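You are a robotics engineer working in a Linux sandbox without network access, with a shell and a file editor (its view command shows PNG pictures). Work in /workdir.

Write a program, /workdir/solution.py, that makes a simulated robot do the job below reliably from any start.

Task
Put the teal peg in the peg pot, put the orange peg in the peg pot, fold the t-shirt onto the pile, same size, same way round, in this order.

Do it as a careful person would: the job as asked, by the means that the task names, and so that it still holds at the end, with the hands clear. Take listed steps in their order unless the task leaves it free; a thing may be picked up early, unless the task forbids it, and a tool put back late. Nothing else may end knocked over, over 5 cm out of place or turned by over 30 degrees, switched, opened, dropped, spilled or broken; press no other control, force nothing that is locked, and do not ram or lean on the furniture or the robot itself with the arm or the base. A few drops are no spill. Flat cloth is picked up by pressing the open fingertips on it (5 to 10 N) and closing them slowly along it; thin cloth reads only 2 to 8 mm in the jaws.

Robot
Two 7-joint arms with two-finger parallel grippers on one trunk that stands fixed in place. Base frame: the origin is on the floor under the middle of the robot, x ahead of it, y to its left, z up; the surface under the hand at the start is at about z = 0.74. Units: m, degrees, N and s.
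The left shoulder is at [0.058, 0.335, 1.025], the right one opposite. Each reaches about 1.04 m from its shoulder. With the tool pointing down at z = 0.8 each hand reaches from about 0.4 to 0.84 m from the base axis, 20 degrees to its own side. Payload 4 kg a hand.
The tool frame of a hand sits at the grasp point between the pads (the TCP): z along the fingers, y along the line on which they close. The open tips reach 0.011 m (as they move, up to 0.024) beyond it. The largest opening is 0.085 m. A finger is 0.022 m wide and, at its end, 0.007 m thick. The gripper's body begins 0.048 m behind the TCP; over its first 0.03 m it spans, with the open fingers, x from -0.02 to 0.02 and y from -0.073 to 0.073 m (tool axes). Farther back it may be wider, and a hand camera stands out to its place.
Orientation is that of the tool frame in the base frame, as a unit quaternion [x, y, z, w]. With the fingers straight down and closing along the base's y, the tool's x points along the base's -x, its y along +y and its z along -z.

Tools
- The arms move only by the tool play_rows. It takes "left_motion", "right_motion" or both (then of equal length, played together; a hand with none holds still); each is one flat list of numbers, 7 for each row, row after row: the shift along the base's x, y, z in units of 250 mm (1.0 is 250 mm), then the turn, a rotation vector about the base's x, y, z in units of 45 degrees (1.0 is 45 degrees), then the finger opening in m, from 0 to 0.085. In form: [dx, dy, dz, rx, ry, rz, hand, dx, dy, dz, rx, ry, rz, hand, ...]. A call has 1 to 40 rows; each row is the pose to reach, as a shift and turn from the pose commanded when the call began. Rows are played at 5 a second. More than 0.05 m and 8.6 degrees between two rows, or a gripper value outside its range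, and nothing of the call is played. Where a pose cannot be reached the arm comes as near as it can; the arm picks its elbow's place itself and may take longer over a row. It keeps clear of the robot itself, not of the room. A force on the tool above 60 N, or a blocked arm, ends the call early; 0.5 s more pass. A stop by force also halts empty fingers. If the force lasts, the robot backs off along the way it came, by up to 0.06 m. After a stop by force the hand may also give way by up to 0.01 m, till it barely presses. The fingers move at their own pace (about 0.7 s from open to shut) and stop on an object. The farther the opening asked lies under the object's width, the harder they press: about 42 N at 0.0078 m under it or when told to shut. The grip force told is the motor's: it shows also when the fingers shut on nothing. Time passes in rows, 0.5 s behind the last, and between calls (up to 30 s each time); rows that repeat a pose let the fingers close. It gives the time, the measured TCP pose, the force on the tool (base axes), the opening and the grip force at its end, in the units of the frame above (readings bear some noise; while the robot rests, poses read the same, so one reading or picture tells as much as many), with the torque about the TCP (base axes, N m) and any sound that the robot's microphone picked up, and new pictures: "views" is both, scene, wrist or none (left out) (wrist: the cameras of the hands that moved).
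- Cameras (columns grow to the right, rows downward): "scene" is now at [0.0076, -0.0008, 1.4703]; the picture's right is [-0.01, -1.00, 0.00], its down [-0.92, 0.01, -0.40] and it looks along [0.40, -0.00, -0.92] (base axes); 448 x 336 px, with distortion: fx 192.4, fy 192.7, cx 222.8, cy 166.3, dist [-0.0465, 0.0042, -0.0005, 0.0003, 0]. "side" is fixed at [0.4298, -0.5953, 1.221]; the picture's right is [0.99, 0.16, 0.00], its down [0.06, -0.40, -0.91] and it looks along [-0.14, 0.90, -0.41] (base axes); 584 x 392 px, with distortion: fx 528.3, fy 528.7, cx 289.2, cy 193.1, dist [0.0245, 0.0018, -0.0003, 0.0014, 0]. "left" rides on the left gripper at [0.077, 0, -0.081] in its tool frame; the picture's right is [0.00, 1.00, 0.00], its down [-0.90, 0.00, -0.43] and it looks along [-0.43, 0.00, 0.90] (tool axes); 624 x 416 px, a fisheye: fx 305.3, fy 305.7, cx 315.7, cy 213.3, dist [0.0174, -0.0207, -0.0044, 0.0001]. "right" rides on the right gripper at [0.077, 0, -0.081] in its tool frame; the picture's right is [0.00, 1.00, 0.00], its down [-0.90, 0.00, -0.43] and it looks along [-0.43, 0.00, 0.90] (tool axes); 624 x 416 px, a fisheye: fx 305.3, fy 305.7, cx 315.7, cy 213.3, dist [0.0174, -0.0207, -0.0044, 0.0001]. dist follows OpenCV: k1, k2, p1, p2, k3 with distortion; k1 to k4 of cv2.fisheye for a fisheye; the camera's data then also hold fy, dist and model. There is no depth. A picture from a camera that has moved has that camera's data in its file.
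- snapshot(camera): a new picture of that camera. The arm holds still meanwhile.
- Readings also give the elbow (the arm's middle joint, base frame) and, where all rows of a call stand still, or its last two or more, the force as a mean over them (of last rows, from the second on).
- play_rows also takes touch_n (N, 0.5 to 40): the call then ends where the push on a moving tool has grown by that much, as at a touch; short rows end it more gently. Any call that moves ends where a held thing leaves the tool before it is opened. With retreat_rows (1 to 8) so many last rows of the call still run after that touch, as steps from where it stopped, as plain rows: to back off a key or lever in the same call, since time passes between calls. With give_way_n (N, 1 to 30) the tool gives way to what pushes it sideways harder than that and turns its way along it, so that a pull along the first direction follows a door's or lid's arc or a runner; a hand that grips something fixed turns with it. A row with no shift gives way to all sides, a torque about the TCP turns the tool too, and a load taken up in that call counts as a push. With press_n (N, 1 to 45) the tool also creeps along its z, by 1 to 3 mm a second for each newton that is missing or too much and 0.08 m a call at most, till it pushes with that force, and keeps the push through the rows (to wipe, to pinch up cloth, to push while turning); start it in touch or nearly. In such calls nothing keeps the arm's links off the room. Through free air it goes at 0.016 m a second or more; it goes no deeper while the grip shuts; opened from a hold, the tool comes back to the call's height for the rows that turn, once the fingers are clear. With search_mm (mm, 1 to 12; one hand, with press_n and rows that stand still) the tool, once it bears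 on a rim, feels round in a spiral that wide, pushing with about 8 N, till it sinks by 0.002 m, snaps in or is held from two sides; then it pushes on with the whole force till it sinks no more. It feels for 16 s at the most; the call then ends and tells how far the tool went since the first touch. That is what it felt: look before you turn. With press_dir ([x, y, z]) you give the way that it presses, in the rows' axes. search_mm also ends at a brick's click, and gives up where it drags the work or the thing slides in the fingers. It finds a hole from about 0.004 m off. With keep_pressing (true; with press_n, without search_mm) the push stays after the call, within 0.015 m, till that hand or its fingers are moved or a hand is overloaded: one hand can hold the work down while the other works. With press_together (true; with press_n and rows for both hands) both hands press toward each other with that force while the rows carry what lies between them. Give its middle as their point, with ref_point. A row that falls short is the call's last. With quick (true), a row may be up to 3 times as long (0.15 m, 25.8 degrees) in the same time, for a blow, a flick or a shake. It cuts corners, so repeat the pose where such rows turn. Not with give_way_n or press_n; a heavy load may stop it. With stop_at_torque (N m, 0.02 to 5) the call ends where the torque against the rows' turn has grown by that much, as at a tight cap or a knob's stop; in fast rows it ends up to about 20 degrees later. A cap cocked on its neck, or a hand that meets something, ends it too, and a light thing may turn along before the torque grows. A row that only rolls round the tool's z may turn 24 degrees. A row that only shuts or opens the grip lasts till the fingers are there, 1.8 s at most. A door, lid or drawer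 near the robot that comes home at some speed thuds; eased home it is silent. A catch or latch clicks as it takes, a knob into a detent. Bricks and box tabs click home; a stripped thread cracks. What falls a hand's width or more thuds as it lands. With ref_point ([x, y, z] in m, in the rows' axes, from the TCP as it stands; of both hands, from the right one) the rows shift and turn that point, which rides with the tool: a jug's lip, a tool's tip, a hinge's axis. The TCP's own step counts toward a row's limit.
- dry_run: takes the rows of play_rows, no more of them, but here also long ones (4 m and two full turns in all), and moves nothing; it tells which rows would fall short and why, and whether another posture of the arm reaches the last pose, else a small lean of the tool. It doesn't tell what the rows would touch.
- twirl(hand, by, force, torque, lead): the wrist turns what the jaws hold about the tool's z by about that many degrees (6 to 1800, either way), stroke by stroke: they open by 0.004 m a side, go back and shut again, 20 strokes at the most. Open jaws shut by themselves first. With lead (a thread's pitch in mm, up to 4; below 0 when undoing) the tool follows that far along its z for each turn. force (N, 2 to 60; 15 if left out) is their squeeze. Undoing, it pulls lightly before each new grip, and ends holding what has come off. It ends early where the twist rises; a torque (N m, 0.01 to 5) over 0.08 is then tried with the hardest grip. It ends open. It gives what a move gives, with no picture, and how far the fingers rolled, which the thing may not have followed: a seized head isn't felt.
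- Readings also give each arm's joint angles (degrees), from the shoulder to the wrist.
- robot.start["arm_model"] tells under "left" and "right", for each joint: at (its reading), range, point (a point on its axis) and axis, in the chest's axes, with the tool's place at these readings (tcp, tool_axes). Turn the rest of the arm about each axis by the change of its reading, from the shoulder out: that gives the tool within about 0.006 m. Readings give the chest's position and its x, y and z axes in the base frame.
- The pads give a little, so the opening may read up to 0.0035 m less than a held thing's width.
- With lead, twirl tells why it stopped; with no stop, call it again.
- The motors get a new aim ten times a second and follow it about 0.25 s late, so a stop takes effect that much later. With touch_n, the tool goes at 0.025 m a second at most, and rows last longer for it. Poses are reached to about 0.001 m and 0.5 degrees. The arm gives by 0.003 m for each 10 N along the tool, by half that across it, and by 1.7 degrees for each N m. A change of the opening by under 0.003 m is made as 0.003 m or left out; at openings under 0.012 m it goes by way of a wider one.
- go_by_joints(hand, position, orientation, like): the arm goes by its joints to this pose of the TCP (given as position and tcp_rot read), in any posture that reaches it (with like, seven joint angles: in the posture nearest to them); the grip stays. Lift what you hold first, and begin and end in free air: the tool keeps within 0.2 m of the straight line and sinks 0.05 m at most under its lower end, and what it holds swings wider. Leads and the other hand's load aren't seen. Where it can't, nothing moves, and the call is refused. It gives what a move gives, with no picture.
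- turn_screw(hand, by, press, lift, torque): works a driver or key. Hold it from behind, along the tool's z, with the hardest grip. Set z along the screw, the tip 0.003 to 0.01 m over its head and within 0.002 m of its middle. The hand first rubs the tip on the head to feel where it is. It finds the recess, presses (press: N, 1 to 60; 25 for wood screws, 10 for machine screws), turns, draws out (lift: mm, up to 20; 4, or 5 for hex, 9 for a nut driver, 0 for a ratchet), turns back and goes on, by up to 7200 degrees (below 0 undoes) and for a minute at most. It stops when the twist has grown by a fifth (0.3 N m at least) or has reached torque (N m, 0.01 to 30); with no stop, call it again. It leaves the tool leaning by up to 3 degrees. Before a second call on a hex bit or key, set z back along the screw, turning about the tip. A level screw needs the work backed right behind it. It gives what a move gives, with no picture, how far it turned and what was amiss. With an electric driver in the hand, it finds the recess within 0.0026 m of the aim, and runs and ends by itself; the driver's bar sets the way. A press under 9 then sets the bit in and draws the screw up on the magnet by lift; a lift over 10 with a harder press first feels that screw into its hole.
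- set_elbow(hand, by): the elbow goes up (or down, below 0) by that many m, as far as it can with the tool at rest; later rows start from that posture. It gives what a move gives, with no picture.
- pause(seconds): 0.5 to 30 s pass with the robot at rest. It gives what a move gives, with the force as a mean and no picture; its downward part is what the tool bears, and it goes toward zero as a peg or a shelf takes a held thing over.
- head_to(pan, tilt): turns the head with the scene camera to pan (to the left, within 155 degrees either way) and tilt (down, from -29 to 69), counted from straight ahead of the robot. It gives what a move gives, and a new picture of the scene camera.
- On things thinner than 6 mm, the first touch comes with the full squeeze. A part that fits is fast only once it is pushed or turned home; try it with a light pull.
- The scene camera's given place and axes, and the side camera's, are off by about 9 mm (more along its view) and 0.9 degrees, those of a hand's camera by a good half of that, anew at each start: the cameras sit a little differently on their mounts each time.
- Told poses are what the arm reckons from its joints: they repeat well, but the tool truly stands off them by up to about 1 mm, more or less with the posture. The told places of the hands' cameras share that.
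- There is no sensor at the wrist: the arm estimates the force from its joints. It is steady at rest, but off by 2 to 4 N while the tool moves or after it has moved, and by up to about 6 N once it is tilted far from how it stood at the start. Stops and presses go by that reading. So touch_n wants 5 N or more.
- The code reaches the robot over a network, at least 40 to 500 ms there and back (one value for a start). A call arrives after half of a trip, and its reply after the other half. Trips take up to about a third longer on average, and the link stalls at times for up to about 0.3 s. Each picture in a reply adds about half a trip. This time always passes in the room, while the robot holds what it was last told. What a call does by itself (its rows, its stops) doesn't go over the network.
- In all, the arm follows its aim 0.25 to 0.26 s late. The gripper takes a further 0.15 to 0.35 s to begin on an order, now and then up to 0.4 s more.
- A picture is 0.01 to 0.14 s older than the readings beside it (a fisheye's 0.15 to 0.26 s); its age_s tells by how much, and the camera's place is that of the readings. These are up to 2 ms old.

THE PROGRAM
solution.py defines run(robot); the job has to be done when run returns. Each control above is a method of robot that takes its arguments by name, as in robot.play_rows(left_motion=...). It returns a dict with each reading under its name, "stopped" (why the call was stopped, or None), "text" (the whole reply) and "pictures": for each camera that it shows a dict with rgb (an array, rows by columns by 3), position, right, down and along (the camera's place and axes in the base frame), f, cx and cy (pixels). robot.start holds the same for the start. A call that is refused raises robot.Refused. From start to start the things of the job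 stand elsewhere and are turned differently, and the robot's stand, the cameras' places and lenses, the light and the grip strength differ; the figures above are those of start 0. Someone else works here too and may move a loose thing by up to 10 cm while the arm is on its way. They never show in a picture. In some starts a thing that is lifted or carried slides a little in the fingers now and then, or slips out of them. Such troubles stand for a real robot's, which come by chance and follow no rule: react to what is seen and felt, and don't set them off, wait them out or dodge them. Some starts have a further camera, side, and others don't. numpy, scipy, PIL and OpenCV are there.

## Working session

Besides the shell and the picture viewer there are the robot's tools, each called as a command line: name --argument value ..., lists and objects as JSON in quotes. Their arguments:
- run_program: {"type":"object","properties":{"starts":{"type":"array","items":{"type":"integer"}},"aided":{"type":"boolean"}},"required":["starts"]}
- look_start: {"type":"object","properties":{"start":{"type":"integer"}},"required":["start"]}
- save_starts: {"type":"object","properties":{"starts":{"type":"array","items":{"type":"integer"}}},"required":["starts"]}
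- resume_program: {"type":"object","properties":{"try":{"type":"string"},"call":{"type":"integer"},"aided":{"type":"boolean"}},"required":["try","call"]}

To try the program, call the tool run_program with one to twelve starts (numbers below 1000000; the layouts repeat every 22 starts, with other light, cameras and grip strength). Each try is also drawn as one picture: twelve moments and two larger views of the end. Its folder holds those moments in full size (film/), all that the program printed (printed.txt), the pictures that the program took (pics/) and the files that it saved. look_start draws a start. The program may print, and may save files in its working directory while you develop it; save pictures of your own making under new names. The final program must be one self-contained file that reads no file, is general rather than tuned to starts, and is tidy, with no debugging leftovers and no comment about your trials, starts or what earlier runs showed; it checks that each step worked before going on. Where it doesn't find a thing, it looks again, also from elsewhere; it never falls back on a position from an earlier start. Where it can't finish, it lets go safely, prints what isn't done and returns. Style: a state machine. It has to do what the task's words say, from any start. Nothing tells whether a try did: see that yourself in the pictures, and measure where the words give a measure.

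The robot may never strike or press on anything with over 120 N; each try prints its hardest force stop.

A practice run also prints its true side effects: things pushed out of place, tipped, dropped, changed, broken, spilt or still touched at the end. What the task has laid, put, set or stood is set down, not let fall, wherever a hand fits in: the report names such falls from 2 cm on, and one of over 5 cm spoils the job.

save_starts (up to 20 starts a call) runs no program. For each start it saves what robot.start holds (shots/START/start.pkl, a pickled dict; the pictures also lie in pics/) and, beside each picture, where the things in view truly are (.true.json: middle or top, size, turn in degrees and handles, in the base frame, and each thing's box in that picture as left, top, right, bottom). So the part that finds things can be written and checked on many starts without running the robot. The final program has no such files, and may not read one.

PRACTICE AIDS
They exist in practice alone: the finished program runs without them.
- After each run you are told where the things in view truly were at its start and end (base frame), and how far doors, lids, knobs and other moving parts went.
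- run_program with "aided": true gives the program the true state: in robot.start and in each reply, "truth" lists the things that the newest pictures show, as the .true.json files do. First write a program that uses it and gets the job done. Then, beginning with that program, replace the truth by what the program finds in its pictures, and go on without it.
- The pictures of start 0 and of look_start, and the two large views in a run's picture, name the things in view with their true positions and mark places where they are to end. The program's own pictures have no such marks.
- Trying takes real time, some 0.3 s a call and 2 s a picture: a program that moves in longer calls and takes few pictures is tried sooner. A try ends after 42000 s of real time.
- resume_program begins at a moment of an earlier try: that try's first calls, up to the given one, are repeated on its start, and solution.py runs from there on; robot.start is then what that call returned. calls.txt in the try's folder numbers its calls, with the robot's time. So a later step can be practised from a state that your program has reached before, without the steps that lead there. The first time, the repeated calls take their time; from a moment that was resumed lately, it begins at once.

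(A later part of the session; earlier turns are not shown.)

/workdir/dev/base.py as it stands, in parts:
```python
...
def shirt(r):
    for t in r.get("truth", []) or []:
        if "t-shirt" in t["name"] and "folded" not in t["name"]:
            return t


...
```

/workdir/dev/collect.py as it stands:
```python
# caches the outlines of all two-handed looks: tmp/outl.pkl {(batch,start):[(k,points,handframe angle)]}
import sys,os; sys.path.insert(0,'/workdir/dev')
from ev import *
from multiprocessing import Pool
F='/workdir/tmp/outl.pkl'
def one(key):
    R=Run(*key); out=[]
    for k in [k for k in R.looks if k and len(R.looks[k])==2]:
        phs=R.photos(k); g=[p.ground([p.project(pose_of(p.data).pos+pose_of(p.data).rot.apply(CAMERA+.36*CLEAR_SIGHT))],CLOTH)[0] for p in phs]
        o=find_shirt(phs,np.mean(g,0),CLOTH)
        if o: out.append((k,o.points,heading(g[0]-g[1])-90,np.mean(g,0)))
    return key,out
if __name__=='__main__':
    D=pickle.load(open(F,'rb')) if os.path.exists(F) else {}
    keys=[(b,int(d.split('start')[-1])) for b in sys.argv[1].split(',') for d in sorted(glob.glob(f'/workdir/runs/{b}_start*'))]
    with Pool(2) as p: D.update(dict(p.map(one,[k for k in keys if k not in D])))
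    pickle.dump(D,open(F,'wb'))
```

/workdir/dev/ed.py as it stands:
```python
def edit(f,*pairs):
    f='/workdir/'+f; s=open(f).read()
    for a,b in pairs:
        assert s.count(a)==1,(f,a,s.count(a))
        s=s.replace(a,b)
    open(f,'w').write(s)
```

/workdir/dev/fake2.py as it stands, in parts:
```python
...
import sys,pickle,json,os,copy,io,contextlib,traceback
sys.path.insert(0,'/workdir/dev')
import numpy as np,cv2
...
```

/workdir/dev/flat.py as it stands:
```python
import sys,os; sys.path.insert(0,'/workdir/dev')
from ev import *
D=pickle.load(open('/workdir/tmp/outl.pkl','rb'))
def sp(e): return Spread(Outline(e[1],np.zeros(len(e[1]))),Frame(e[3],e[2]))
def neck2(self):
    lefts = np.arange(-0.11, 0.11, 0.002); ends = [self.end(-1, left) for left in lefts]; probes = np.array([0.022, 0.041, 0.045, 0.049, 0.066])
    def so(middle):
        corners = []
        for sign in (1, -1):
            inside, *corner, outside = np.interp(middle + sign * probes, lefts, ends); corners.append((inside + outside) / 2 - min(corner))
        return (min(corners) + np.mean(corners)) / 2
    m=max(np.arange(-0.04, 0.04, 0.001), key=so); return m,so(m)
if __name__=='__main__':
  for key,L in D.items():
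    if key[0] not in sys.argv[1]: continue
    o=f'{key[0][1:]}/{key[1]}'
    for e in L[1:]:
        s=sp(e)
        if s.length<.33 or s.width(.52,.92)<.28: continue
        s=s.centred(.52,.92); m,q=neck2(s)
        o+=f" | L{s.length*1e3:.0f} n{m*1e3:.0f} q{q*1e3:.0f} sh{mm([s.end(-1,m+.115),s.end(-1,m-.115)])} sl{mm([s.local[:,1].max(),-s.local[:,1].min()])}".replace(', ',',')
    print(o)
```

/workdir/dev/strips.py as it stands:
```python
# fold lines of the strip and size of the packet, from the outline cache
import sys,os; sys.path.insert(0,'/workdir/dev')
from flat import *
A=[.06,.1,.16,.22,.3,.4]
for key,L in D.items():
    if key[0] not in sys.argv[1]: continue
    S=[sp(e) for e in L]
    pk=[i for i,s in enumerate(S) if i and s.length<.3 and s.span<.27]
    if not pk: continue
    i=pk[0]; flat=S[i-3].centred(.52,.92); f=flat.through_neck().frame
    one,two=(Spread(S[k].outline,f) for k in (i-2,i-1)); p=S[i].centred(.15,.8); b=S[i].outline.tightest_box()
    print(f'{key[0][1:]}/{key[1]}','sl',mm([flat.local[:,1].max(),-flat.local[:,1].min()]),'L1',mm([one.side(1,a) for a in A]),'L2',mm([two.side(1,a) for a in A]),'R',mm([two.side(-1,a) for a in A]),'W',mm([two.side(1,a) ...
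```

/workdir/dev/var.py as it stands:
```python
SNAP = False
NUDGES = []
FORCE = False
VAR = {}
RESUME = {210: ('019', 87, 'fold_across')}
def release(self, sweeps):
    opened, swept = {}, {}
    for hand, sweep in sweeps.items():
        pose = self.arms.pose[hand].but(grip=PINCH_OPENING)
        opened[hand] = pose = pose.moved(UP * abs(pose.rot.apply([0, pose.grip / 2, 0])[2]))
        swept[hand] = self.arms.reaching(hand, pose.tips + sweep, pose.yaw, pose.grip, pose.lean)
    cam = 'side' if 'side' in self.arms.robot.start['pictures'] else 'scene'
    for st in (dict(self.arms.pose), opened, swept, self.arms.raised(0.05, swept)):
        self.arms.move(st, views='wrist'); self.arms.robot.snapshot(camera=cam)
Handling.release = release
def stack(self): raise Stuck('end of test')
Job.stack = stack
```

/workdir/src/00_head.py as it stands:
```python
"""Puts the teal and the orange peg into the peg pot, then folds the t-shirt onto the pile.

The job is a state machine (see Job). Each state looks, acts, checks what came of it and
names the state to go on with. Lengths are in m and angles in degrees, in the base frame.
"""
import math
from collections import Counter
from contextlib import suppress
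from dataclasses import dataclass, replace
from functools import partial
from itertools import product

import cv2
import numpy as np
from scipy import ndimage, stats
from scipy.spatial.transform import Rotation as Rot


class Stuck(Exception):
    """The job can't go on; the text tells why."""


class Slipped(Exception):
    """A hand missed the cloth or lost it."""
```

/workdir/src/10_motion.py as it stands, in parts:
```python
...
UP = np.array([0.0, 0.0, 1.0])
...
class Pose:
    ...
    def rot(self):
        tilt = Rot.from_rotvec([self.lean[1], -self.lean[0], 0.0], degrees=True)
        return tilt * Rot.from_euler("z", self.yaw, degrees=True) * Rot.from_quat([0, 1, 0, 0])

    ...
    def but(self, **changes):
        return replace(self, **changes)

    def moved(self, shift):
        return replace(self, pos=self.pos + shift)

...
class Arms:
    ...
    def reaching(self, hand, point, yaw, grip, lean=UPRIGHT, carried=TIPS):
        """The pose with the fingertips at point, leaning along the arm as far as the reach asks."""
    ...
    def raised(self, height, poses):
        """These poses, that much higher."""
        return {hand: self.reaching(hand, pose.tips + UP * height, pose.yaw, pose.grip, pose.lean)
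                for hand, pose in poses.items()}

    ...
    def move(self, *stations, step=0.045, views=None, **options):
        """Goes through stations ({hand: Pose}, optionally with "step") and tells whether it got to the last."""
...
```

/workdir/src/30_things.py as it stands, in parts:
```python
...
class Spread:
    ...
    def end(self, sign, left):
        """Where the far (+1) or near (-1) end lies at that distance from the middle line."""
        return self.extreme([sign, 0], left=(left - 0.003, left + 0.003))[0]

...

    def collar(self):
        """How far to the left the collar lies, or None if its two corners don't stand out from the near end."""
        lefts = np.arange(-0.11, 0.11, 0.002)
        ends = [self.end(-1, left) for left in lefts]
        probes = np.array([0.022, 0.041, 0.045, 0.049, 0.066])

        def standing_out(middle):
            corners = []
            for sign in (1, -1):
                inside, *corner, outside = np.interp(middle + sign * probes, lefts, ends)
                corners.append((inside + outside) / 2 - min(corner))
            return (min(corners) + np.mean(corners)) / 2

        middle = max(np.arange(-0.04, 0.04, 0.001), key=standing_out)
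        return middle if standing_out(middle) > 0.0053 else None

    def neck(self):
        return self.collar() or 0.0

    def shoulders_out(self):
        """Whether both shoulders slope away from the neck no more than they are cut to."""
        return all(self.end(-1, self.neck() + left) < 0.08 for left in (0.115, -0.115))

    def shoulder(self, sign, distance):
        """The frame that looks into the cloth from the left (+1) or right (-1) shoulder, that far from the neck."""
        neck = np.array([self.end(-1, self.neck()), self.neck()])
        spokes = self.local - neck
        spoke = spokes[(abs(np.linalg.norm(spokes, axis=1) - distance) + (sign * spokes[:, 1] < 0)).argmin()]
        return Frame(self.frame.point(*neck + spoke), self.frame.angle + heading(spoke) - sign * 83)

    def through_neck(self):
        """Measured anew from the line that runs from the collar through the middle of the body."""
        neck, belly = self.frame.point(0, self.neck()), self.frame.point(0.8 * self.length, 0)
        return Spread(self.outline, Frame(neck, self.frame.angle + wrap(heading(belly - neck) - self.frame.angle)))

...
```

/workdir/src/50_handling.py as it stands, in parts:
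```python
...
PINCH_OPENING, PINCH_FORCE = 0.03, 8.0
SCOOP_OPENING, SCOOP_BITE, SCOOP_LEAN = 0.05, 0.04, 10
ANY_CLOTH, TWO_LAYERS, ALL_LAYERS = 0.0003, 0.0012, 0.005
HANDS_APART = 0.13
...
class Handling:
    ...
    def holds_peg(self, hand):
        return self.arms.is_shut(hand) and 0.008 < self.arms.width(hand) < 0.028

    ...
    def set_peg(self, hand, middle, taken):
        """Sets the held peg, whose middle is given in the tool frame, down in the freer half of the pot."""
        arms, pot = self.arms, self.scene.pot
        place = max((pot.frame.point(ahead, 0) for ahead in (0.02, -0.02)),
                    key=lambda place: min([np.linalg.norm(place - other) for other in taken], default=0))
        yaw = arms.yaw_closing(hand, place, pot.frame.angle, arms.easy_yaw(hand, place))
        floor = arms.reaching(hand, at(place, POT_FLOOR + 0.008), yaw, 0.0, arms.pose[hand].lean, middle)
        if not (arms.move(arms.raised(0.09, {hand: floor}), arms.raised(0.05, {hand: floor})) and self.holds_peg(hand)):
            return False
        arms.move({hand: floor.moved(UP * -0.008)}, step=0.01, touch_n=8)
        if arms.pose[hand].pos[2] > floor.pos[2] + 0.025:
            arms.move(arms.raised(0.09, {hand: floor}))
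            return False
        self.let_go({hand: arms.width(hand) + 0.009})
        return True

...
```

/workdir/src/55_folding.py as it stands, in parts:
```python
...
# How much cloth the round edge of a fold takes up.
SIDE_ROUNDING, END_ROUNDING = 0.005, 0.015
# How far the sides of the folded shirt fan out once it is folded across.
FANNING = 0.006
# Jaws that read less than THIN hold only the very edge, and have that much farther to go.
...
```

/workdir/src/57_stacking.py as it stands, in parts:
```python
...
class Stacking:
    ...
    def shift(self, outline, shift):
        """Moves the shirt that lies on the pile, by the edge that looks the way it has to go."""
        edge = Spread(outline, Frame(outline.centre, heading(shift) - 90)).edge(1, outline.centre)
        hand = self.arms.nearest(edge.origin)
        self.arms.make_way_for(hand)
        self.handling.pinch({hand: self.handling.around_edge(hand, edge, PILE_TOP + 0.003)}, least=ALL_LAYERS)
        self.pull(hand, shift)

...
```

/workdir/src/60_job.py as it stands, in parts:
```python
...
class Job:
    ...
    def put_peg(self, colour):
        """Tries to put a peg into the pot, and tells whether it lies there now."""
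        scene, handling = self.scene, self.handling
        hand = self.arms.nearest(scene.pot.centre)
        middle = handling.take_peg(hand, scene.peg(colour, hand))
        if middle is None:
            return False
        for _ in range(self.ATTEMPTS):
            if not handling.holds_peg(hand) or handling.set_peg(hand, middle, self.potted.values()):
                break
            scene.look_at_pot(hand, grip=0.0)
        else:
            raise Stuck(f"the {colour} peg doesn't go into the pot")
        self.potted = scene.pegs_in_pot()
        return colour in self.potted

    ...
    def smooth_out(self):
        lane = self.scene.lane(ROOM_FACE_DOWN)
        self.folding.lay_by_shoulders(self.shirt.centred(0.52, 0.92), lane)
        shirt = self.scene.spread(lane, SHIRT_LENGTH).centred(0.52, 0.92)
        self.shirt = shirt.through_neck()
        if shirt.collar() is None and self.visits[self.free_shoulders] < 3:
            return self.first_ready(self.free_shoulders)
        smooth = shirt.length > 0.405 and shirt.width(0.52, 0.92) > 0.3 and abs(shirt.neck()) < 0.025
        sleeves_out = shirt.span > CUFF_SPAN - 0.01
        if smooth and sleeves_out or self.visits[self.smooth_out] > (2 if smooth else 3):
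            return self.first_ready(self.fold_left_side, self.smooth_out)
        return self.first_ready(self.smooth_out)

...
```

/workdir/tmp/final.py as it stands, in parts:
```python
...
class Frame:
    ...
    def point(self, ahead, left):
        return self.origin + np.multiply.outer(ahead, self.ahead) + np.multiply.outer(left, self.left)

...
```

```bash
cd /workdir; cat > tmp/e1.py <<'EOF'
import sys; sys.path.insert(0,'/workdir/dev')
from ed import edit
edit('src/50_handling.py',
('''        opened, swept = {}, {}
        for hand, sweep in sweeps.items():
            pose = self.arms.pose[hand].but(grip=PINCH_OPENING)
            opened[hand] = pose = pose.moved(UP * abs(pose.rot.apply([0, pose.grip / 2, 0])[2]))
            swept[hand] = self.arms.reaching(hand, pose.tips + sweep, pose.yaw, pose.grip, pose.lean)
        self.arms.move(opened, swept, self.arms.raised(0.05, swept))
''','''        lifted, opened, swept = {}, {}, {}
        for hand, sweep in sweeps.items():
            pose = self.arms.pose[hand]
            lifted[hand] = pose = pose.moved(UP * abs(pose.rot.apply([0, PINCH_OPENING / 2, 0])[2]))
            opened[hand] = pose.but(grip=PINCH_OPENING)
            swept[hand] = self.arms.reaching(hand, pose.tips + sweep, pose.yaw, PINCH_OPENING, pose.lean)
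        self.arms.move(lifted, opened, swept, self.arms.raised(0.05, swept))
'''),
('floor.pos[2] + 0.025:','floor.pos[2] + 0.016:'),
('ANY_CLOTH, TWO_LAYERS, ALL_LAYERS = 0.0003, 0.0012, 0.005','ANY_CLOTH, TWO_LAYERS, MOST_LAYERS, ALL_LAYERS = 0.0003, 0.0012, 0.004, 0.005'))
edit('src/57_stacking.py',('PILE_TOP + 0.003)}, least=ALL_LAYERS)','PILE_TOP + 0.003)}, least=MOST_LAYERS)'))
edit('src/60_job.py',
('''        for _ in range(self.ATTEMPTS):
            if not handling.holds_peg(hand) or handling.set_peg(hand, middle, self.potted.values()):
''','''        for slid in (0, 0.007, -0.007, 0.014, -0.014, 0):
            if not handling.holds_peg(hand) or handling.set_peg(hand, middle + [slid, 0, 0], self.potted.values()):
'''),
('''        """Tries to put a peg into the pot, and tells whether it lies there now."""
''','''        """Tries to put a peg into the pot, and tells whether it lies there now.

        A peg that meets the rim may have slid lengthwise in the fingers; it is tried farther either way.
        """
'''),
('> (2 if smooth else 3)','> (1 if smooth else 3)'),
('shirt.collar() is None','shirt.collar is None'),
('abs(shirt.neck()) < 0.025','abs(shirt.neck) < 0.025'))
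edit('src/00_head.py',('from functools import partial','from functools import cached_property, partial'))
edit('src/30_things.py',
('''    def collar(self):
        """How far to the left the collar lies, or None if its two corners don't stand out from the near end."""
        lefts = np.arange(-0.11, 0.11, 0.002)
        ends = [self.end(-1, left) for left in lefts]
        probes = np.array([0.022, 0.041, 0.045, 0.049, 0.066])

        def standing_out(middle):
            corners = []
            for sign in (1, -1):
                inside, *corner, outside = np.interp(middle + sign * probes, lefts, ends)
                corners.append((inside + outside) / 2 - min(corner))
            return (min(corners) + np.mean(corners)) / 2

        middle = max(np.arange(-0.04, 0.04, 0.001), key=standing_out)
        return middle if standing_out(middle) > 0.0053 else None

    def neck(self):
        return self.collar() or 0.0
''','''    @cached_property
    def collar(self):
        """How far to the left the collar lies, or None if its two corners don't stand out from the near end."""
        lefts = np.arange(-0.13, 0.13, 0.002)
        ends = [self.end(-1, left) for left in lefts]
        probes = np.array([-0.023, -0.004, 0, 0.004, 0.021])

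        def standing_out(middle, half):
            corners = []
            for sign in (1, -1):
                inside, *corner, outside = np.interp(middle + sign * (half + probes), lefts, ends)
                corners.append((inside + outside) / 2 - min(corner))
            return (min(corners) + np.mean(corners)) / 2

        score, middle = max((standing_out(middle, half), middle)
                            for middle in np.arange(-0.04, 0.04, 0.001) for half in (0.045, 0.051, 0.057, 0.063))
        return middle if score > 0.0063 else None

    @property
    def neck(self):
        return self.collar or 0.0
'''),
('self.end(-1, self.neck() + left)','self.end(-1, self.neck + left)'),
('np.array([self.end(-1, self.neck()), self.neck()])','np.array([self.end(-1, self.neck), self.neck])'),
('self.frame.point(0, self.neck())','self.frame.point(0, self.neck)'))
edit('src/55_folding.py',('SIDE_ROUNDING, END_ROUNDING = 0.005, 0.015','SIDE_ROUNDING, END_ROUNDING = 0.003, 0.015'),('FANNING = 0.006','FANNING = 0.005'))
EOF
python tmp/e1.py; grep -n "neck()\|collar()" src/*.py dev/foot.py dev/fake2.py dev/fake3.py dev/lib.py; cat src/*.py | awk 'length>120'
printf 'SNAP = False\nRESUME = {}\nNUDGES = []\nFORCE = False\nVAR = {}\n' > dev/var.py; sh dev/build.sh; cat dev/lib.py | head -20; time python dev/fake2.py "range(22)" 2>&1 | tail -30
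```

```text
src/60_job.py:119:        self.shirt = shirt.through_neck()
import sys,glob,pickle,json,time
sys.path.insert(0,'/workdir/dev')
for _f in sorted(glob.glob('/workdir/src/*.py')): exec(compile(open(_f).read(),_f,'exec'))
from vw import rd,om
from mont import mont
from base import heap_frame
np.set_printoptions(precision=3,suppress=True,linewidth=200)
class P_:
    def __init__(s,r,h): s.pos=np.array(r[h+'_position']); s.rot=Rot.from_quat(r[h+'_tcp_rot'])
def truth(r,name):
    for t in r.get('truth') or []:
        if name in t['name'] and 'centre' in t: return t

import functools,types
Photo.__init__.__defaults__=(np.array([0.14,-0.26]),)+Photo.__init__.__defaults__[1:]
def scene_of(start):
    rb=types.SimpleNamespace(start=start); return Scene(rb,Arms(rb))
@functools.lru_cache(None)
def woods(run): return scene_of(pickle.load(open(run+'/r000_start.pkl','rb'))).wood
0 stage 7 t 258 awake 83 calls 97 pics 24  | short 0.0 skew 20
1 stage 7 t 256 awake 83 calls 96 pics 24  | short 0.0 skew 20
2 stage 7 t 259 awake 83 calls 97 pics 24  | short 0.0 skew 20
3 stage 7 t 266 awake 83 calls 98 pics 24  | short 0.0 skew 20
4 stage 7 t 260 awake 83 calls 96 pics 24  | short 0.0 skew 20
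5 stage 7 t 255 awake 82 calls 95 pics 24 put_teal_peg:pot=0.00461(c14 [0.55 0.27 0.77] [ 0.35 -0.52  1.06]) | short 0.0 skew 20
6 stage 7 t 261 awake 83 calls 98 pics 24 put_orange_peg:lim=5.1(c20 [  39   32  -12  139   45   25 -170] [-33   6   0  98   0  76   1]) | short 0.0 skew 20
7 stage 7 t 259 awake 83 calls 97 pics 24  | short 0.0 skew 20
8 stage 7 t 260 awake 83 calls 97 pics 24  | short 0.0 skew 20
9 stage 7 t 266 awake 82 calls 97 pics 24  | short 0.0 skew 20
10 stage 7 t 262 awake 84 calls 96 pics 24  | short 0.0 skew 20
11 stage 8 t 272 awake 89 calls 100 pics 24  | short 0.04 skew 30
12 stage 8 t 280 awake 90 calls 99 pics 24  | short 0.072 skew 30
13 stage 7 t 258 awake 83 calls 95 pics 24  | short 0.0 skew 20
14 stage 0 t 61 awake 0 calls 29 pics 9  | Giving up: the right hand can't reach [0.82 0.35 0.74]
Not done: the t-shirt isn't folded neatly on the pile
15 stage 8 t 273 awake 89 calls 100 pics 24  | short 0.02 skew 20
16 stage 7 t 258 awake 82 calls 95 pics 24  | short 0.0 skew 20
17 stage 7 t 266 awake 83 calls 96 pics 24  | short 0.0 skew 20
18 stage 7 t 264 awake 83 calls 97 pics 24  | short 0.0 skew 20
19 stage 7 t 260 awake 83 calls 97 pics 24  | short 0.0 skew 20
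20 stage 7 t 263 awake 83 calls 96 pics 24  | short 0.0 skew 30
21 stage 7 t 273 awake 83 calls 97 pics 24  | short 0.0 skew 20
real	1m28.840s
user	2m47.381s
sys	0m2.499s
```

run_program --starts '[342,339,340,350,351,347,345,343,333,348,337,330]' --aided true

```text
start 342: the program ran to its end; ended at 366 s after 107 calls; force stops 0; side effects: none; picture: runs/022_start342/film.png
truly, at the start (base frame, m): teal peg middle [0.521, 0.165, 0.751], turned 37.0 degrees; peg pot top [0.741, 0.161, 0.75], turned -107.0 degrees; orange peg middle [0.608, 0.12, 0.753], turned 81.0 degrees; yellow t-shirt middle [0.653, -0.033, 0.775], its own corners (two of the hem, then the upper outer ends) [[0.607, -0.036, 0.743], [0.648, -0.045, 0.741], [0.695, -0.108, 0.741], [0.639, 0.07, 0.741]], the middle of its top edge [0.707, -0.022, 0.746], 21% lying open
truly, at the end (base frame, m): teal peg middle [0.752, 0.178, 0.758], turned -17.0 degrees; peg pot top [0.741, 0.161, 0.75], turned -107.0 degrees; orange peg middle [0.738, 0.141, 0.758], turned -17.0 degrees; yellow t-shirt middle [0.778, -0.529, 0.805], its own corners (two of the hem, then the upper outer ends) [[0.842, -0.495, 0.8], [0.85, -0.519, 0.8], [0.787, -0.501, 0.8], [0.77, -0.524, 0.806]], the middle of its top edge [0.89, -0.491, 0.792], 26% lying open

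start 339: the program ran to its end; ended at 319 s after 102 calls; force stops 0; side effects: none; picture: runs/022_start339/film.png
truly, at the start (base frame, m): teal peg middle [0.589, 0.119, 0.754], turned -25.0 degrees; peg pot top [0.718, 0.106, 0.75], turned -87.0 degrees; orange peg middle [0.456, 0.128, 0.748], turned -166.0 degrees; yellow t-shirt middle [0.685, -0.176, 0.775], its own corners (two of the hem, then the upper outer ends) [[0.64, -0.189, 0.743], [0.682, -0.189, 0.741], [0.742, -0.24, 0.741], [0.648, -0.078, 0.741]], the middle of its top edge [0.735, -0.153, 0.746], 21% lying open; peg mat middle [0.653, 0.102, 0.743], turned -87.0 degrees
truly, at the end (base frame, m): teal peg middle [0.718, 0.124, 0.758], turned 4.0 degrees; peg pot top [0.718, 0.106, 0.75], turned -87.0 degrees; orange peg middle [0.723, 0.086, 0.758], turned -175.0 degrees; yellow t-shirt middle [0.648, -0.551, 0.805], its own corners (two of the hem, then the upper outer ends) [[0.721, -0.515, 0.798], [0.711, -0.525, 0.799], [0.655, -0.51, 0.8], [0.675, -0.592, 0.804]], the middle of its top edge [0.761, -0.529, 0.792], 25% lying open; folded blue t-shirt middle [0.651, -0.544, 0.78], turned -82.0 degrees; folded green t-shirt middle [0.662, -0.534, 0.759], turned -84.0 degrees; clothes board middle [0.655, -0.539, 0.744], turned -83.0 degrees

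start 340: the program ran to its end; ended at 428 s after 122 calls; force stops 0; side effects: none; picture: runs/022_start340/film.png
truly, at the start (base frame, m): teal peg middle [0.47, 0.166, 0.748], turned -97.0 degrees; peg pot top [0.722, 0.18, 0.75], turned -93.0 degrees; orange peg middle [0.6, 0.158, 0.754], turned -3.0 degrees; yellow t-shirt middle [0.631, -0.176, 0.775], its own corners (two of the hem, then the upper outer ends) [[0.589, -0.194, 0.743], [0.63, -0.189, 0.741], [0.695, -0.233, 0.741], [0.584, -0.083, 0.741]], the middle of its top edge [0.679, -0.148, 0.746], 21% lying open; peg mat middle [0.657, 0.184, 0.743], turned -93.0 degrees; peg pot middle [0.722, 0.18, 0.766], turned -93.0 degrees
truly, at the end (base frame, m): teal peg middle [0.724, 0.198, 0.758], turned 176.0 degrees; peg pot top [0.723, 0.18, 0.75], turned -93.0 degrees; orange peg middle [0.723, 0.159, 0.758], turned -3.0 degrees; yellow t-shirt middle [0.587, -0.543, 0.804], its own corners (two of the hem, then the upper outer ends) [[0.622, -0.49, 0.796], [0.664, -0.523, 0.798], [0.573, -0.508, 0.795], [0.619, -0.563, 0.804]], the middle of its top edge [0.69, -0.492, 0.792], 27% lying open; folded blue t-shirt middle [0.596, -0.54, 0.78], turned -63.0 degrees; folded green t-shirt middle [0.602, -0.534, 0.759], turned -66.0 degrees; clothes board middle [0.595, -0.526, 0.744], turned -64.0 degrees

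start 350: the program ran to its end; ended at 324 s after 105 calls; force stops 0; side effects: none; picture: runs/022_start350/film.png
truly, at the start (base frame, m): teal peg middle [0.593, 0.146, 0.754], turned 137.0 degrees; peg pot top [0.725, 0.173, 0.75], turned -106.0 degrees; orange peg middle [0.455, 0.146, 0.748], turned -58.0 degrees; yellow t-shirt middle [0.625, -0.208, 0.775], its own corners (two of the hem, then the upper outer ends) [[0.581, -0.22, 0.743], [0.622, -0.221, 0.741], [0.681, -0.273, 0.741], [0.591, -0.11, 0.741]], the middle of its top edge [0.676, -0.186, 0.747], 20% lying open; peg mat middle [0.662, 0.191, 0.743], turned -106.0 degrees; peg pot middle [0.725, 0.173, 0.766], turned -106.0 degrees
truly, at the end (base frame, m): teal peg middle [0.734, 0.191, 0.758], turned 167.0 degrees; peg pot top [0.725, 0.173, 0.75], turned -106.0 degrees; orange peg middle [0.721, 0.153, 0.758], turned -17.0 degrees; yellow t-shirt middle [0.69, -0.52, 0.806], its own corners (two of the hem, then the upper outer ends) [[0.765, -0.526, 0.8], [0.765, -0.544, 0.805], [0.706, -0.512, 0.807], [0.69, -0.575, 0.803]], the middle of its top edge [0.796, -0.548, 0.792], 24% lying open; folded blue t-shirt middle [0.698, -0.53, 0.78], turned -106.0 degrees

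start 351: the program ran to its end; ended at 397 s after 119 calls; force stops 0; side effects: none; picture: runs/022_start351/film.png
truly, at the start (base frame, m): teal peg middle [0.519, 0.437, 0.748], turned -60.0 degrees; peg pot top [0.712, 0.611, 0.75], turned -83.0 degrees; orange peg middle [0.624, 0.519, 0.753], turned -47.0 degrees; yellow t-shirt middle [0.648, 0.234, 0.775], its own corners (two of the hem, then the upper outer ends) [[0.603, 0.224, 0.743], [0.644, 0.222, 0.741], [0.701, 0.167, 0.741], [0.618, 0.334, 0.741]], the middle of its top edge [0.7, 0.254, 0.746], 20% lying open; folded blue t-shirt middle [0.563, -0.138, 0.78], turned -61.0 degrees; folded green t-shirt middle [0.569, -0.133, 0.759], turned -64.0 degrees; clothes board middle [0.565, -0.131, 0.744], turned -62.0 degrees
truly, at the end (base frame, m): teal peg middle [0.709, 0.633, 0.758], turned -172.0 degrees; peg pot top [0.712, 0.611, 0.75], turned -83.0 degrees; orange peg middle [0.715, 0.593, 0.758], turned 7.0 degrees; yellow t-shirt middle [0.553, -0.143, 0.81], its own corners (two of the hem, then the upper outer ends) [[0.591, -0.089, 0.795], [0.605, -0.142, 0.801], [0.538, -0.136, 0.803], [0.557, -0.144, 0.808]], the middle of its top edge [0.632, -0.08, 0.792], 23% lying open; peg mat middle [0.647, 0.602, 0.743], turned -83.0 degrees

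start 347: the program ran to its end; ended at 297 s after 98 calls; force stops 0; side effects: none; picture: runs/022_start347/film.png
truly, at the start (base frame, m): teal peg middle [0.53, 0.059, 0.752], turned -96.0 degrees; peg pot top [0.71, 0.115, 0.75], turned -103.0 degrees; orange peg middle [0.623, 0.146, 0.754], turned 54.0 degrees; yellow t-shirt middle [0.582, -0.125, 0.775], its own corners (two of the hem, then the upper outer ends) [[0.536, -0.116, 0.743], [0.573, -0.135, 0.741], [0.602, -0.208, 0.741], [0.595, -0.021, 0.741]], the middle of its top edge [0.637, -0.128, 0.746], 21% lying open; peg mat middle [0.646, 0.13, 0.743], turned -103.0 degrees
truly, at the end (base frame, m): teal peg middle [0.715, 0.133, 0.758], turned -12.0 degrees; peg pot top [0.71, 0.115, 0.75], turned -103.0 degrees; orange peg middle [0.706, 0.094, 0.758], turned -11.0 degrees; yellow t-shirt middle [0.67, -0.558, 0.805], its own corners (two of the hem, then the upper outer ends) [[0.721, -0.511, 0.806], [0.732, -0.546, 0.8], [0.664, -0.516, 0.8], [0.692, -0.579, 0.806]], the middle of its top edge [0.78, -0.519, 0.792], 26% lying open; folded blue t-shirt middle [0.682, -0.555, 0.78], turned -71.0 degrees

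start 345: the program ran to its end; ended at 325 s after 109 calls; force stops 0; side effects: none; picture: runs/022_start345/film.png
truly, at the start (base frame, m): teal peg middle [0.536, -0.003, 0.752], turned 127.0 degrees; peg pot top [0.654, 0.086, 0.75], turned -100.0 degrees; orange peg middle [0.557, 0.093, 0.754], turned -91.0 degrees; yellow t-shirt middle [0.609, -0.232, 0.775], its own corners (two of the hem, then the upper outer ends) [[0.566, -0.248, 0.743], [0.607, -0.245, 0.741], [0.67, -0.292, 0.741], [0.566, -0.137, 0.741]], the middle of its top edge [0.658, -0.206, 0.746], 21% lying open; peg mat middle [0.594, 0.096, 0.743], turned -85.0 degrees; peg pot middle [0.654, 0.086, 0.766], turned -100.0 degrees
truly, at the end (base frame, m): teal peg middle [0.665, 0.104, 0.758], turned 169.0 degrees; peg pot top [0.654, 0.086, 0.75], turned -101.0 degrees; orange peg middle [0.651, 0.066, 0.758], turned -13.0 degrees; yellow t-shirt middle [0.608, -0.588, 0.806], its own corners (two of the hem, then the upper outer ends) [[0.653, -0.53, 0.801], [0.679, -0.549, 0.803], [0.597, -0.574, 0.802], [0.628, -0.599, 0.808]], the middle of its top edge [0.706, -0.532, 0.792], 25% lying open; folded blue t-shirt middle [0.623, -0.58, 0.78], turned -62.0 degrees; folded green t-shirt middle [0.629, -0.576, 0.759], turned -64.0 degrees; clothes board middle [0.625, -0.574, 0.744], turned -63.0 degrees

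start 343: the program ran to its end; ended at 378 s after 103 calls; force stops 0; side effects: none; picture: runs/022_start343/film.png
truly, at the start (base frame, m): teal peg middle [0.409, 0.132, 0.748], turned -31.0 degrees; peg pot top [0.687, 0.137, 0.75], turned -113.0 degrees; orange peg middle [0.559, 0.107, 0.754], turned 95.0 degrees; yellow t-shirt middle [0.539, -0.116, 0.775], its own corners (two of the hem, then the upper outer ends) [[0.496, -0.132, 0.743], [0.537, -0.129, 0.741], [0.6, -0.176, 0.741], [0.496, -0.021, 0.741]], the middle of its top edge [0.588, -0.09, 0.746], 21% lying open; peg mat middle [0.627, 0.162, 0.743], turned -113.0 degrees; peg pot middle [0.687, 0.137, 0.766], turned -113.0 degrees
truly, at the end (base frame, m): teal peg middle [0.693, 0.15, 0.758], turned -25.0 degrees; peg pot top [0.687, 0.137, 0.75], turned -113.0 degrees; orange peg middle [0.676, 0.116, 0.758], turned 158.0 degrees; yellow t-shirt middle [0.551, -0.484, 0.807], its own corners (two of the hem, then the upper outer ends) [[0.617, -0.439, 0.801], [0.637, -0.497, 0.799], [0.559, -0.476, 0.799], [0.557, -0.489, 0.81]], the middle of its top edge [0.655, -0.463, 0.792], 23% lying open; folded blue t-shirt middle [0.558, -0.483, 0.78], turned -80.0 degrees; folded green t-shirt middle [0.569, -0.471, 0.759], turned -83.0 degrees; clothes board middle [0.562, -0.477, 0.744], turned -82.0 degrees

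start 333: the program ran to its end; ended at 310 s after 98 calls; force stops 0; side effects: none; picture: runs/022_start333/film.png
truly, at the start (base frame, m): teal peg middle [0.359, 0.001, 0.754], turned 110.0 degrees; peg pot top [0.52, 0.089, 0.75], turned -85.0 degrees; orange peg middle [0.418, 0.08, 0.754], turned -91.0 degrees; yellow t-shirt middle [0.365, -0.263, 0.775], its own corners (two of the hem, then the upper outer ends) [[0.319, -0.264, 0.743], [0.359, -0.275, 0.741], [0.404, -0.339, 0.741], [0.355, -0.159, 0.741]], the middle of its top edge [0.419, -0.254, 0.746], 20% lying open; peg pot middle [0.52, 0.089, 0.766], turned -85.0 degrees; peg mat middle [0.455, 0.083, 0.743], turned -85.0 degrees; folded blue t-shirt middle [0.35, -0.618, 0.78], turned -89.0 degrees; folded green t-shirt middle [0.36, -0.614, 0.759], turned -92.0 degrees; clothes board middle [0.355, -0.613, 0.744], turned -90.0 degrees
truly, at the end (base frame, m): teal peg middle [0.521, 0.107, 0.758], turned -175.0 degrees; peg pot top [0.52, 0.089, 0.75], turned -85.0 degrees; orange peg middle [0.522, 0.066, 0.758], turned 4.0 degrees; yellow t-shirt middle [0.336, -0.622, 0.808], its own corners (two of the hem, then the upper outer ends) [[0.395, -0.616, 0.799], [0.407, -0.627, 0.8], [0.335, -0.601, 0.799], [0.353, -0.613, 0.821]], the middle of its top edge [0.437, -0.644, 0.792], 22% lying open; folded blue t-shirt middle [0.35, -0.618, 0.78], turned -89.0 degrees; folded green t-shirt middle [0.36, -0.614, 0.759], turned -92.0 degrees; clothes board middle [0.355, -0.613, 0.744], turned -90.0 degrees

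start 348: the program ran to its end; ended at 337 s after 104 calls; force stops 0; side effects: none; picture: runs/022_start348/film.png
truly, at the start (base frame, m): teal peg middle [0.412, 0.047, 0.751], turned 37.0 degrees; peg pot top [0.308, 0.103, 0.748], turned 166.0 degrees; orange peg middle [0.474, 0.104, 0.754], turned -25.0 degrees; yellow t-shirt middle [0.477, -0.161, 0.775], its own corners (two of the hem, then the upper outer ends) [[0.431, -0.165, 0.743], [0.472, -0.173, 0.741], [0.52, -0.236, 0.741], [0.462, -0.058, 0.741]], the middle of its top edge [0.531, -0.149, 0.746], 21% lying open; peg mat middle [0.474, 0.132, 0.743], turned -106.0 degrees; peg pot middle [0.307, 0.103, 0.764], turned 166.0 degrees
truly, at the end (base frame, m): teal peg middle [0.283, 0.114, 0.755], turned -104.0 degrees; peg pot top [0.308, 0.111, 0.748], turned 171.0 degrees; orange peg middle [0.319, 0.103, 0.757], turned -98.0 degrees; yellow t-shirt middle [0.411, -0.554, 0.806], its own corners (two of the hem, then the upper outer ends) [[0.498, -0.548, 0.796], [0.487, -0.57, 0.804], [0.412, -0.533, 0.803], [0.424, -0.58, 0.814]], the middle of its top edge [0.517, -0.557, 0.792], 24% lying open; folded blue t-shirt middle [0.42, -0.558, 0.78], turned -101.0 degrees; folded green t-shirt middle [0.43, -0.559, 0.759], turned -104.0 degrees; clothes board middle [0.426, -0.554, 0.744], turned -103.0 degrees

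start 337: the program ran to its end; ended at 357 s after 114 calls; force stops 0; side effects: none; picture: runs/022_start337/film.png
truly, at the start (base frame, m): teal peg middle [0.393, 0.145, 0.752], turned 154.0 degrees; peg pot top [0.599, 0.168, 0.75], turned -86.0 degrees; orange peg middle [0.467, 0.083, 0.754], turned -76.0 degrees; yellow t-shirt middle [0.451, -0.126, 0.775], its own corners (two of the hem, then the upper outer ends) [[0.405, -0.124, 0.743], [0.445, -0.137, 0.741], [0.485, -0.204, 0.741], [0.449, -0.021, 0.741]], the middle of its top edge [0.506, -0.12, 0.746], 20% lying open; peg mat middle [0.534, 0.164, 0.743], turned -86.0 degrees; peg pot middle [0.599, 0.168, 0.766], turned -86.0 degrees
truly, at the end (base frame, m): teal peg middle [0.601, 0.192, 0.758], turned -178.0 degrees; peg pot top [0.599, 0.168, 0.75], turned -86.0 degrees; orange peg middle [0.604, 0.151, 0.758], turned 4.0 degrees; yellow t-shirt middle [0.533, -0.561, 0.81], its own corners (two of the hem, then the upper outer ends) [[0.594, -0.573, 0.802], [0.581, -0.622, 0.796], [0.509, -0.555, 0.796], [0.598, -0.558, 0.793]], the middle of its top edge [0.595, -0.612, 0.792], 24% lying open; folded blue t-shirt middle [0.545, -0.566, 0.78], turned -116.0 degrees; folded green t-shirt middle [0.554, -0.562, 0.759], turned -118.0 degrees; clothes board middle [0.551, -0.565, 0.744], turned -117.0 degrees

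start 330: the program ran to its end; ended at 336 s after 108 calls; force stops 0; side effects: none; picture: runs/022_start330/film.png
truly, at the start (base frame, m): teal peg middle [0.343, 0.136, 0.748], turned -1.0 degrees; peg pot top [0.522, 0.25, 0.75], turned -118.0 degrees; orange peg middle [0.369, 0.228, 0.752], turned -71.0 degrees; yellow t-shirt middle [0.351, -0.04, 0.775], its own corners (two of the hem, then the upper outer ends) [[0.305, -0.037, 0.743], [0.344, -0.051, 0.741], [0.383, -0.119, 0.741], [0.351, 0.065, 0.741]], the middle of its top edge [0.406, -0.036, 0.746], 21% lying open; peg pot middle [0.522, 0.25, 0.766], turned -118.0 degrees; peg mat middle [0.465, 0.281, 0.743], turned -118.0 degrees
truly, at the end (base frame, m): teal peg middle [0.532, 0.268, 0.758], turned -27.0 degrees; peg pot top [0.522, 0.25, 0.75], turned -118.0 degrees; orange peg middle [0.514, 0.233, 0.758], turned -30.0 degrees; yellow t-shirt middle [0.375, -0.473, 0.806], its own corners (two of the hem, then the upper outer ends) [[0.42, -0.44, 0.799], [0.44, -0.462, 0.803], [0.364, -0.481, 0.796], [0.388, -0.436, 0.8]], the middle of its top edge [0.481, -0.457, 0.792], 25% lying open; folded blue t-shirt middle [0.377, -0.467, 0.78], turned -70.0 degrees; folded green t-shirt middle [0.386, -0.458, 0.759], turned -72.0 degrees; clothes board middle [0.38, -0.461, 0.744], turned -71.0 degrees; peg mat middle [0.465, 0.281, 0.743], turned -118.0 degrees; peg pot middle [0.522, 0.25, 0.766], turned -118.0 degrees
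```

```bash
cd /workdir; cp -r src old/src_022; python dev/ev.py 022 "[342,339,340,350,351,347,345,343,333,348,337,330]" 4; python dev/collect.py 022; python dev/flat.py 022; python dev/strips.py 022; for d in runs/022_start*; do echo -n "$(basename $d): "; grep -E "^==|SHIFT|SHORT|STACKED" $d/log.txt | sed -E 's/== //; s/ +/ /g' | cut -c1-60 | tr '\n' ' ' | sed 's/survey put_teal_peg put_orange_peg//'; echo; done
```

```text
342 looks 6 pile [218, 179] size [238, 186] overhang back/collar [1, 19] right/left [17, -10] fill 0.82
342 looks 6 pile [218, 179] size [236, 190] overhang back/collar [2, 16] right/left [14, -3] fill 0.8
339 looks 7 pile [217, 179] size [222, 189] overhang back/collar [-6, 11] right/left [9, 0] fill 0.86
340 looks 9 pile [219, 182] size [230, 206] overhang back/collar [0, 10] right/left [22, 1] fill 0.84
340 looks 9 pile [219, 182] size [229, 197] overhang back/collar [2, 7] right/left [17, -2] fill 0.89
350 looks 6 pile [217, 180] size [225, 173] overhang back/collar [4, 4] right/left [-14, 7] fill 0.86
351 looks 8 pile [218, 180] size [210, 190] overhang back/collar [-4, -4] right/left [3, 8] fill 0.79
347 looks 6 pile [218, 180] size [236, 185] overhang back/collar [4, 15] right/left [4, 2] fill 0.86
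345 looks 6 pile [217, 179] size [232, 176] overhang back/collar [8, 8] right/left [-3, -1] fill 0.84
343 looks 7 pile [217, 179] size [216, 175] overhang back/collar [0, -1] right/left [-5, 1] fill 0.88
333 looks 6 pile [217, 180] size [231, 162] overhang back/collar [9, 5] right/left [-3, -15] fill 0.82
348 looks 7 pile [217, 179] size [216, 191] overhang back/collar [2, -2] right/left [2, 10] fill 0.86
337 looks 7 pile [217, 181] size [212, 191] overhang back/collar [7, -12] right/left [-8, 18] fill 0.78
337 looks 7 pile [217, 181] size [212, 205] overhang back/collar [1, -6] right/left [7, 18] fill 0.78
330 looks 7 pile [217, 180] size [234, 175] overhang back/collar [-1, 18] right/left [4, -9] fill 0.86
22/330 | L438 n-10 q6 sh[18,37] sl[241,215] | L433 n2 q7 sh[31,32] sl[200,217] | L427 n0 q7 sh[33,32] sl[199,218]
22/333 | L442 n0 q7 sh[31,31] sl[236,233] | L434 n2 q8 sh[29,28] sl[207,241]
22/337 | L447 n-2 q10 sh[30,48] sl[235,205] | L435 n5 q8 sh[28,32] sl[221,214] | L434 n-3 q8 sh[23,38] sl[210,209]
22/339 | L448 n11 q11 sh[50,44] sl[215,198] | L429 n-6 q10 sh[33,40] sl[202,230] | L427 n-13 q9 sh[32,43] sl[202,234]
22/340 | L448 n0 q12 sh[40,45] sl[223,225] | L435 n-5 q11 sh[30,36] sl[193,240] | L440 n-24 q10 sh[24,47] sl[195,244] | L439 n-23 q10 sh[23,44] sl[190,244] | L438 n-20 q11 sh[25,41] sl[194,245]
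22/342 | L447 n-16 q9 sh[25,48] sl[226,211] | L442 n-14 q9 sh[32,48] sl[209,238]
22/343 | L445 n8 q11 sh[41,36] sl[203,218] | L432 n-2 q11 sh[30,32] sl[217,215] | L429 n-4 q10 sh[31,28] sl[206,221]
22/345 | L438 n4 q10 sh[51,28] sl[194,233] | L427 n1 q9 sh[38,21] sl[212,237]
22/347 | L449 n12 q9 sh[56,29] sl[209,223] | L433 n7 q10 sh[42,25] sl[235,228]
22/348 | L452 n-18 q6 sh[28,50] sl[201,204] | L439 n1 q12 sh[32,38] sl[199,227] | L444 n-4 q12 sh[27,46] sl[216,227]
22/350 | L442 n9 q10 sh[41,33] sl[233,219] | L435 n-4 q9 sh[30,36] sl[245,245]
22/351 | L445 n2 q10 sh[34,47] sl[242,208] | L430 n-20 q7 sh[29,39] sl[195,231] | L426 n-14 q11 sh[24,40] sl[201,229]
22/330 sl [199, 218] L1 [96, 93, 85, 88, 89, 91] L2 [95, 91, 84, 84, 82, 85] R [80, 81, 83, 87, 90, 85] W [175, 172, 167, 171, 172, 171] pk [223, 183, 174, 178]
22/333 sl [207, 241] L1 [90, 88, 85, 86, 86, 86] L2 [95, 94, 89, 88, 85, 80] R [53, 54, 55, 56, 62, 68] W [148, 148, 144, 144, 146, 148] pk [239, 166, 163, 167]
22/337 sl [210, 209] L1 [98, 95, 91, 91, 89, 82] L2 [98, 94, 88, 89, 89, 87] R [71, 73, 75, 80, 82, 84] W [169, 167, 164, 168, 171, 171] pk [246, 198, 180, 201]
22/339 sl [202, 234] L1 [90, 90, 88, 89, 83, 69] L2 [91, 91, 87, 88, 82, 77] R [85, 88, 80, 83, 81, 78] W [176, 180, 168, 171, 164, 155] pk [224, 174, 166, 174]
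22/340 sl [194, 245] L1 [99, 100, 96, 95, 89, 69] L2 [99, 100, 97, 96, 92, 78] R [81, 84, 79, 77, 86, 97] W [180, 184, 176, 174, 178, 175] pk [234, 180, 177, 180]
22/342 sl [209, 238] L1 [87, 91, 85, 83, 77, 65] L2 [88, 91, 83, 80, 76, 72] R [77, 81, 82, 84, 84, 81] W [164, 172, 165, 164, 160, 153] pk [241, 168, 163, 168]
22/343 sl [206, 221] L1 [79, 80, 80, 82, 82, 73] L2 [77, 77, 75, 76, 76, 73] R [82, 86, 84, 84, 85, 82] W [158, 163, 158, 160, 161, 155] pk [222, 168, 166, 168]
22/345 sl [212, 237] L1 [86, 85, 82, 83, 79, 68] L2 [84, 82, 78, 79, 79, 80] R [80, 83, 82, 80, 76, 63] W [164, 165, 160, 159, 156, 144] pk [233, 164, 159, 163]
22/347 sl [235, 228] L1 [82, 83, 79, 80, 78, 69] L2 [85, 84, 79, 78, 82, 85] R [92, 95, 92, 91, 89, 78] W [177, 180, 171, 169, 171, 164] pk [229, 183, 177, 180]
22/348 sl [216, 227] L1 [93, 94, 87, 88, 81, 66] L2 [94, 95, 86, 86, 84, 78] R [88, 91, 87, 85, 87, 84] W [182, 185, 174, 171, 171, 161] pk [234, 179, 172, 176]
22/350 sl [245, 245] L1 [82, 85, 85, 87, 85, 85] L2 [78, 81, 77, 77, 77, 82] R [77, 81, 84, 87, 89, 91] W [155, 162, 162, 165, 166, 173] pk [235, 174, 171, 174]
22/351 sl [201, 229] L1 [70, 73, 74, 76, 82, 81] L2 [68, 72, 75, 79, 88, 95] R [99, 99, 94, 85, 87, 85] W [167, 171, 169, 165, 175, 180] pk [236, 183, 180, 187]
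022_start330:  spread_by_cuffs turn_over smooth_out smooth_out fold_left_side fold_right_side fold_across stack  SHORT 0.0 20 left straighten  STACKED True finish 
022_start333:  spread_by_cuffs turn_over smooth_out fold_left_side fold_right_side fold_across stack  SHORT 0.0 20 left straighten  STACKED True finish 
022_start337:  spread_by_cuffs turn_over smooth_out smooth_out fold_left_side fold_right_side fold_across stack  SHORT 0.0 20 left straighten  SHIFT [-0.0057, -0.012] straighten  STACKED True finish 
022_start339:  spread_by_cuffs turn_over smooth_out smooth_out fold_left_side fold_right_side fold_across stack  SHORT 0.0 20 left straighten  STACKED True finish 
022_start340:  spread_by_cuffs turn_over smooth_out smooth_out smooth_out smooth_out fold_left_side fold_right_side fold_across stack  SHORT 0.0 20 left straighten  SHIFT [-0.0046, 0.0089] straighten  STACKED True finish 
022_start342:  spread_by_cuffs turn_over smooth_out fold_left_side fold_right_side fold_across stack  SHORT 0.044 30 left straighten  SHIFT [-0.0023, 0.0135] straighten  STACKED True finish 
022_start343:  spread_by_cuffs turn_over smooth_out smooth_out fold_left_side fold_right_side fold_across stack  SHORT 0.0 20 left straighten  STACKED True finish 
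022_start345:  spread_by_cuffs turn_over smooth_out fold_left_side fold_right_side fold_across stack  SHORT 0.02 20 left straighten  STACKED True finish 
022_start347:  spread_by_cuffs turn_over smooth_out fold_left_side fold_right_side fold_across stack  SHORT 0.012 20 left straighten  STACKED True finish 
022_start348:  spread_by_cuffs turn_over smooth_out smooth_out fold_left_side fold_right_side fold_across stack  SHORT 0.0 20 left straighten  STACKED True finish 
022_start350:  put_orange_peg spread_by_cuffs turn_over smooth_out fold_left_side fold_right_side fold_across stack  SHORT 0.016 30 left straighten  STACKED True finish 
022_start351:  spread_by_cuffs turn_over smooth_out smooth_out fold_left_side fold_right_side fold_across stack RECOVER [' c = CNT[0] + 1; ok = _pinch(self, grips, *a, **k) stack  SHORT 0.0 10 left straighten  STACKED True finish 
```

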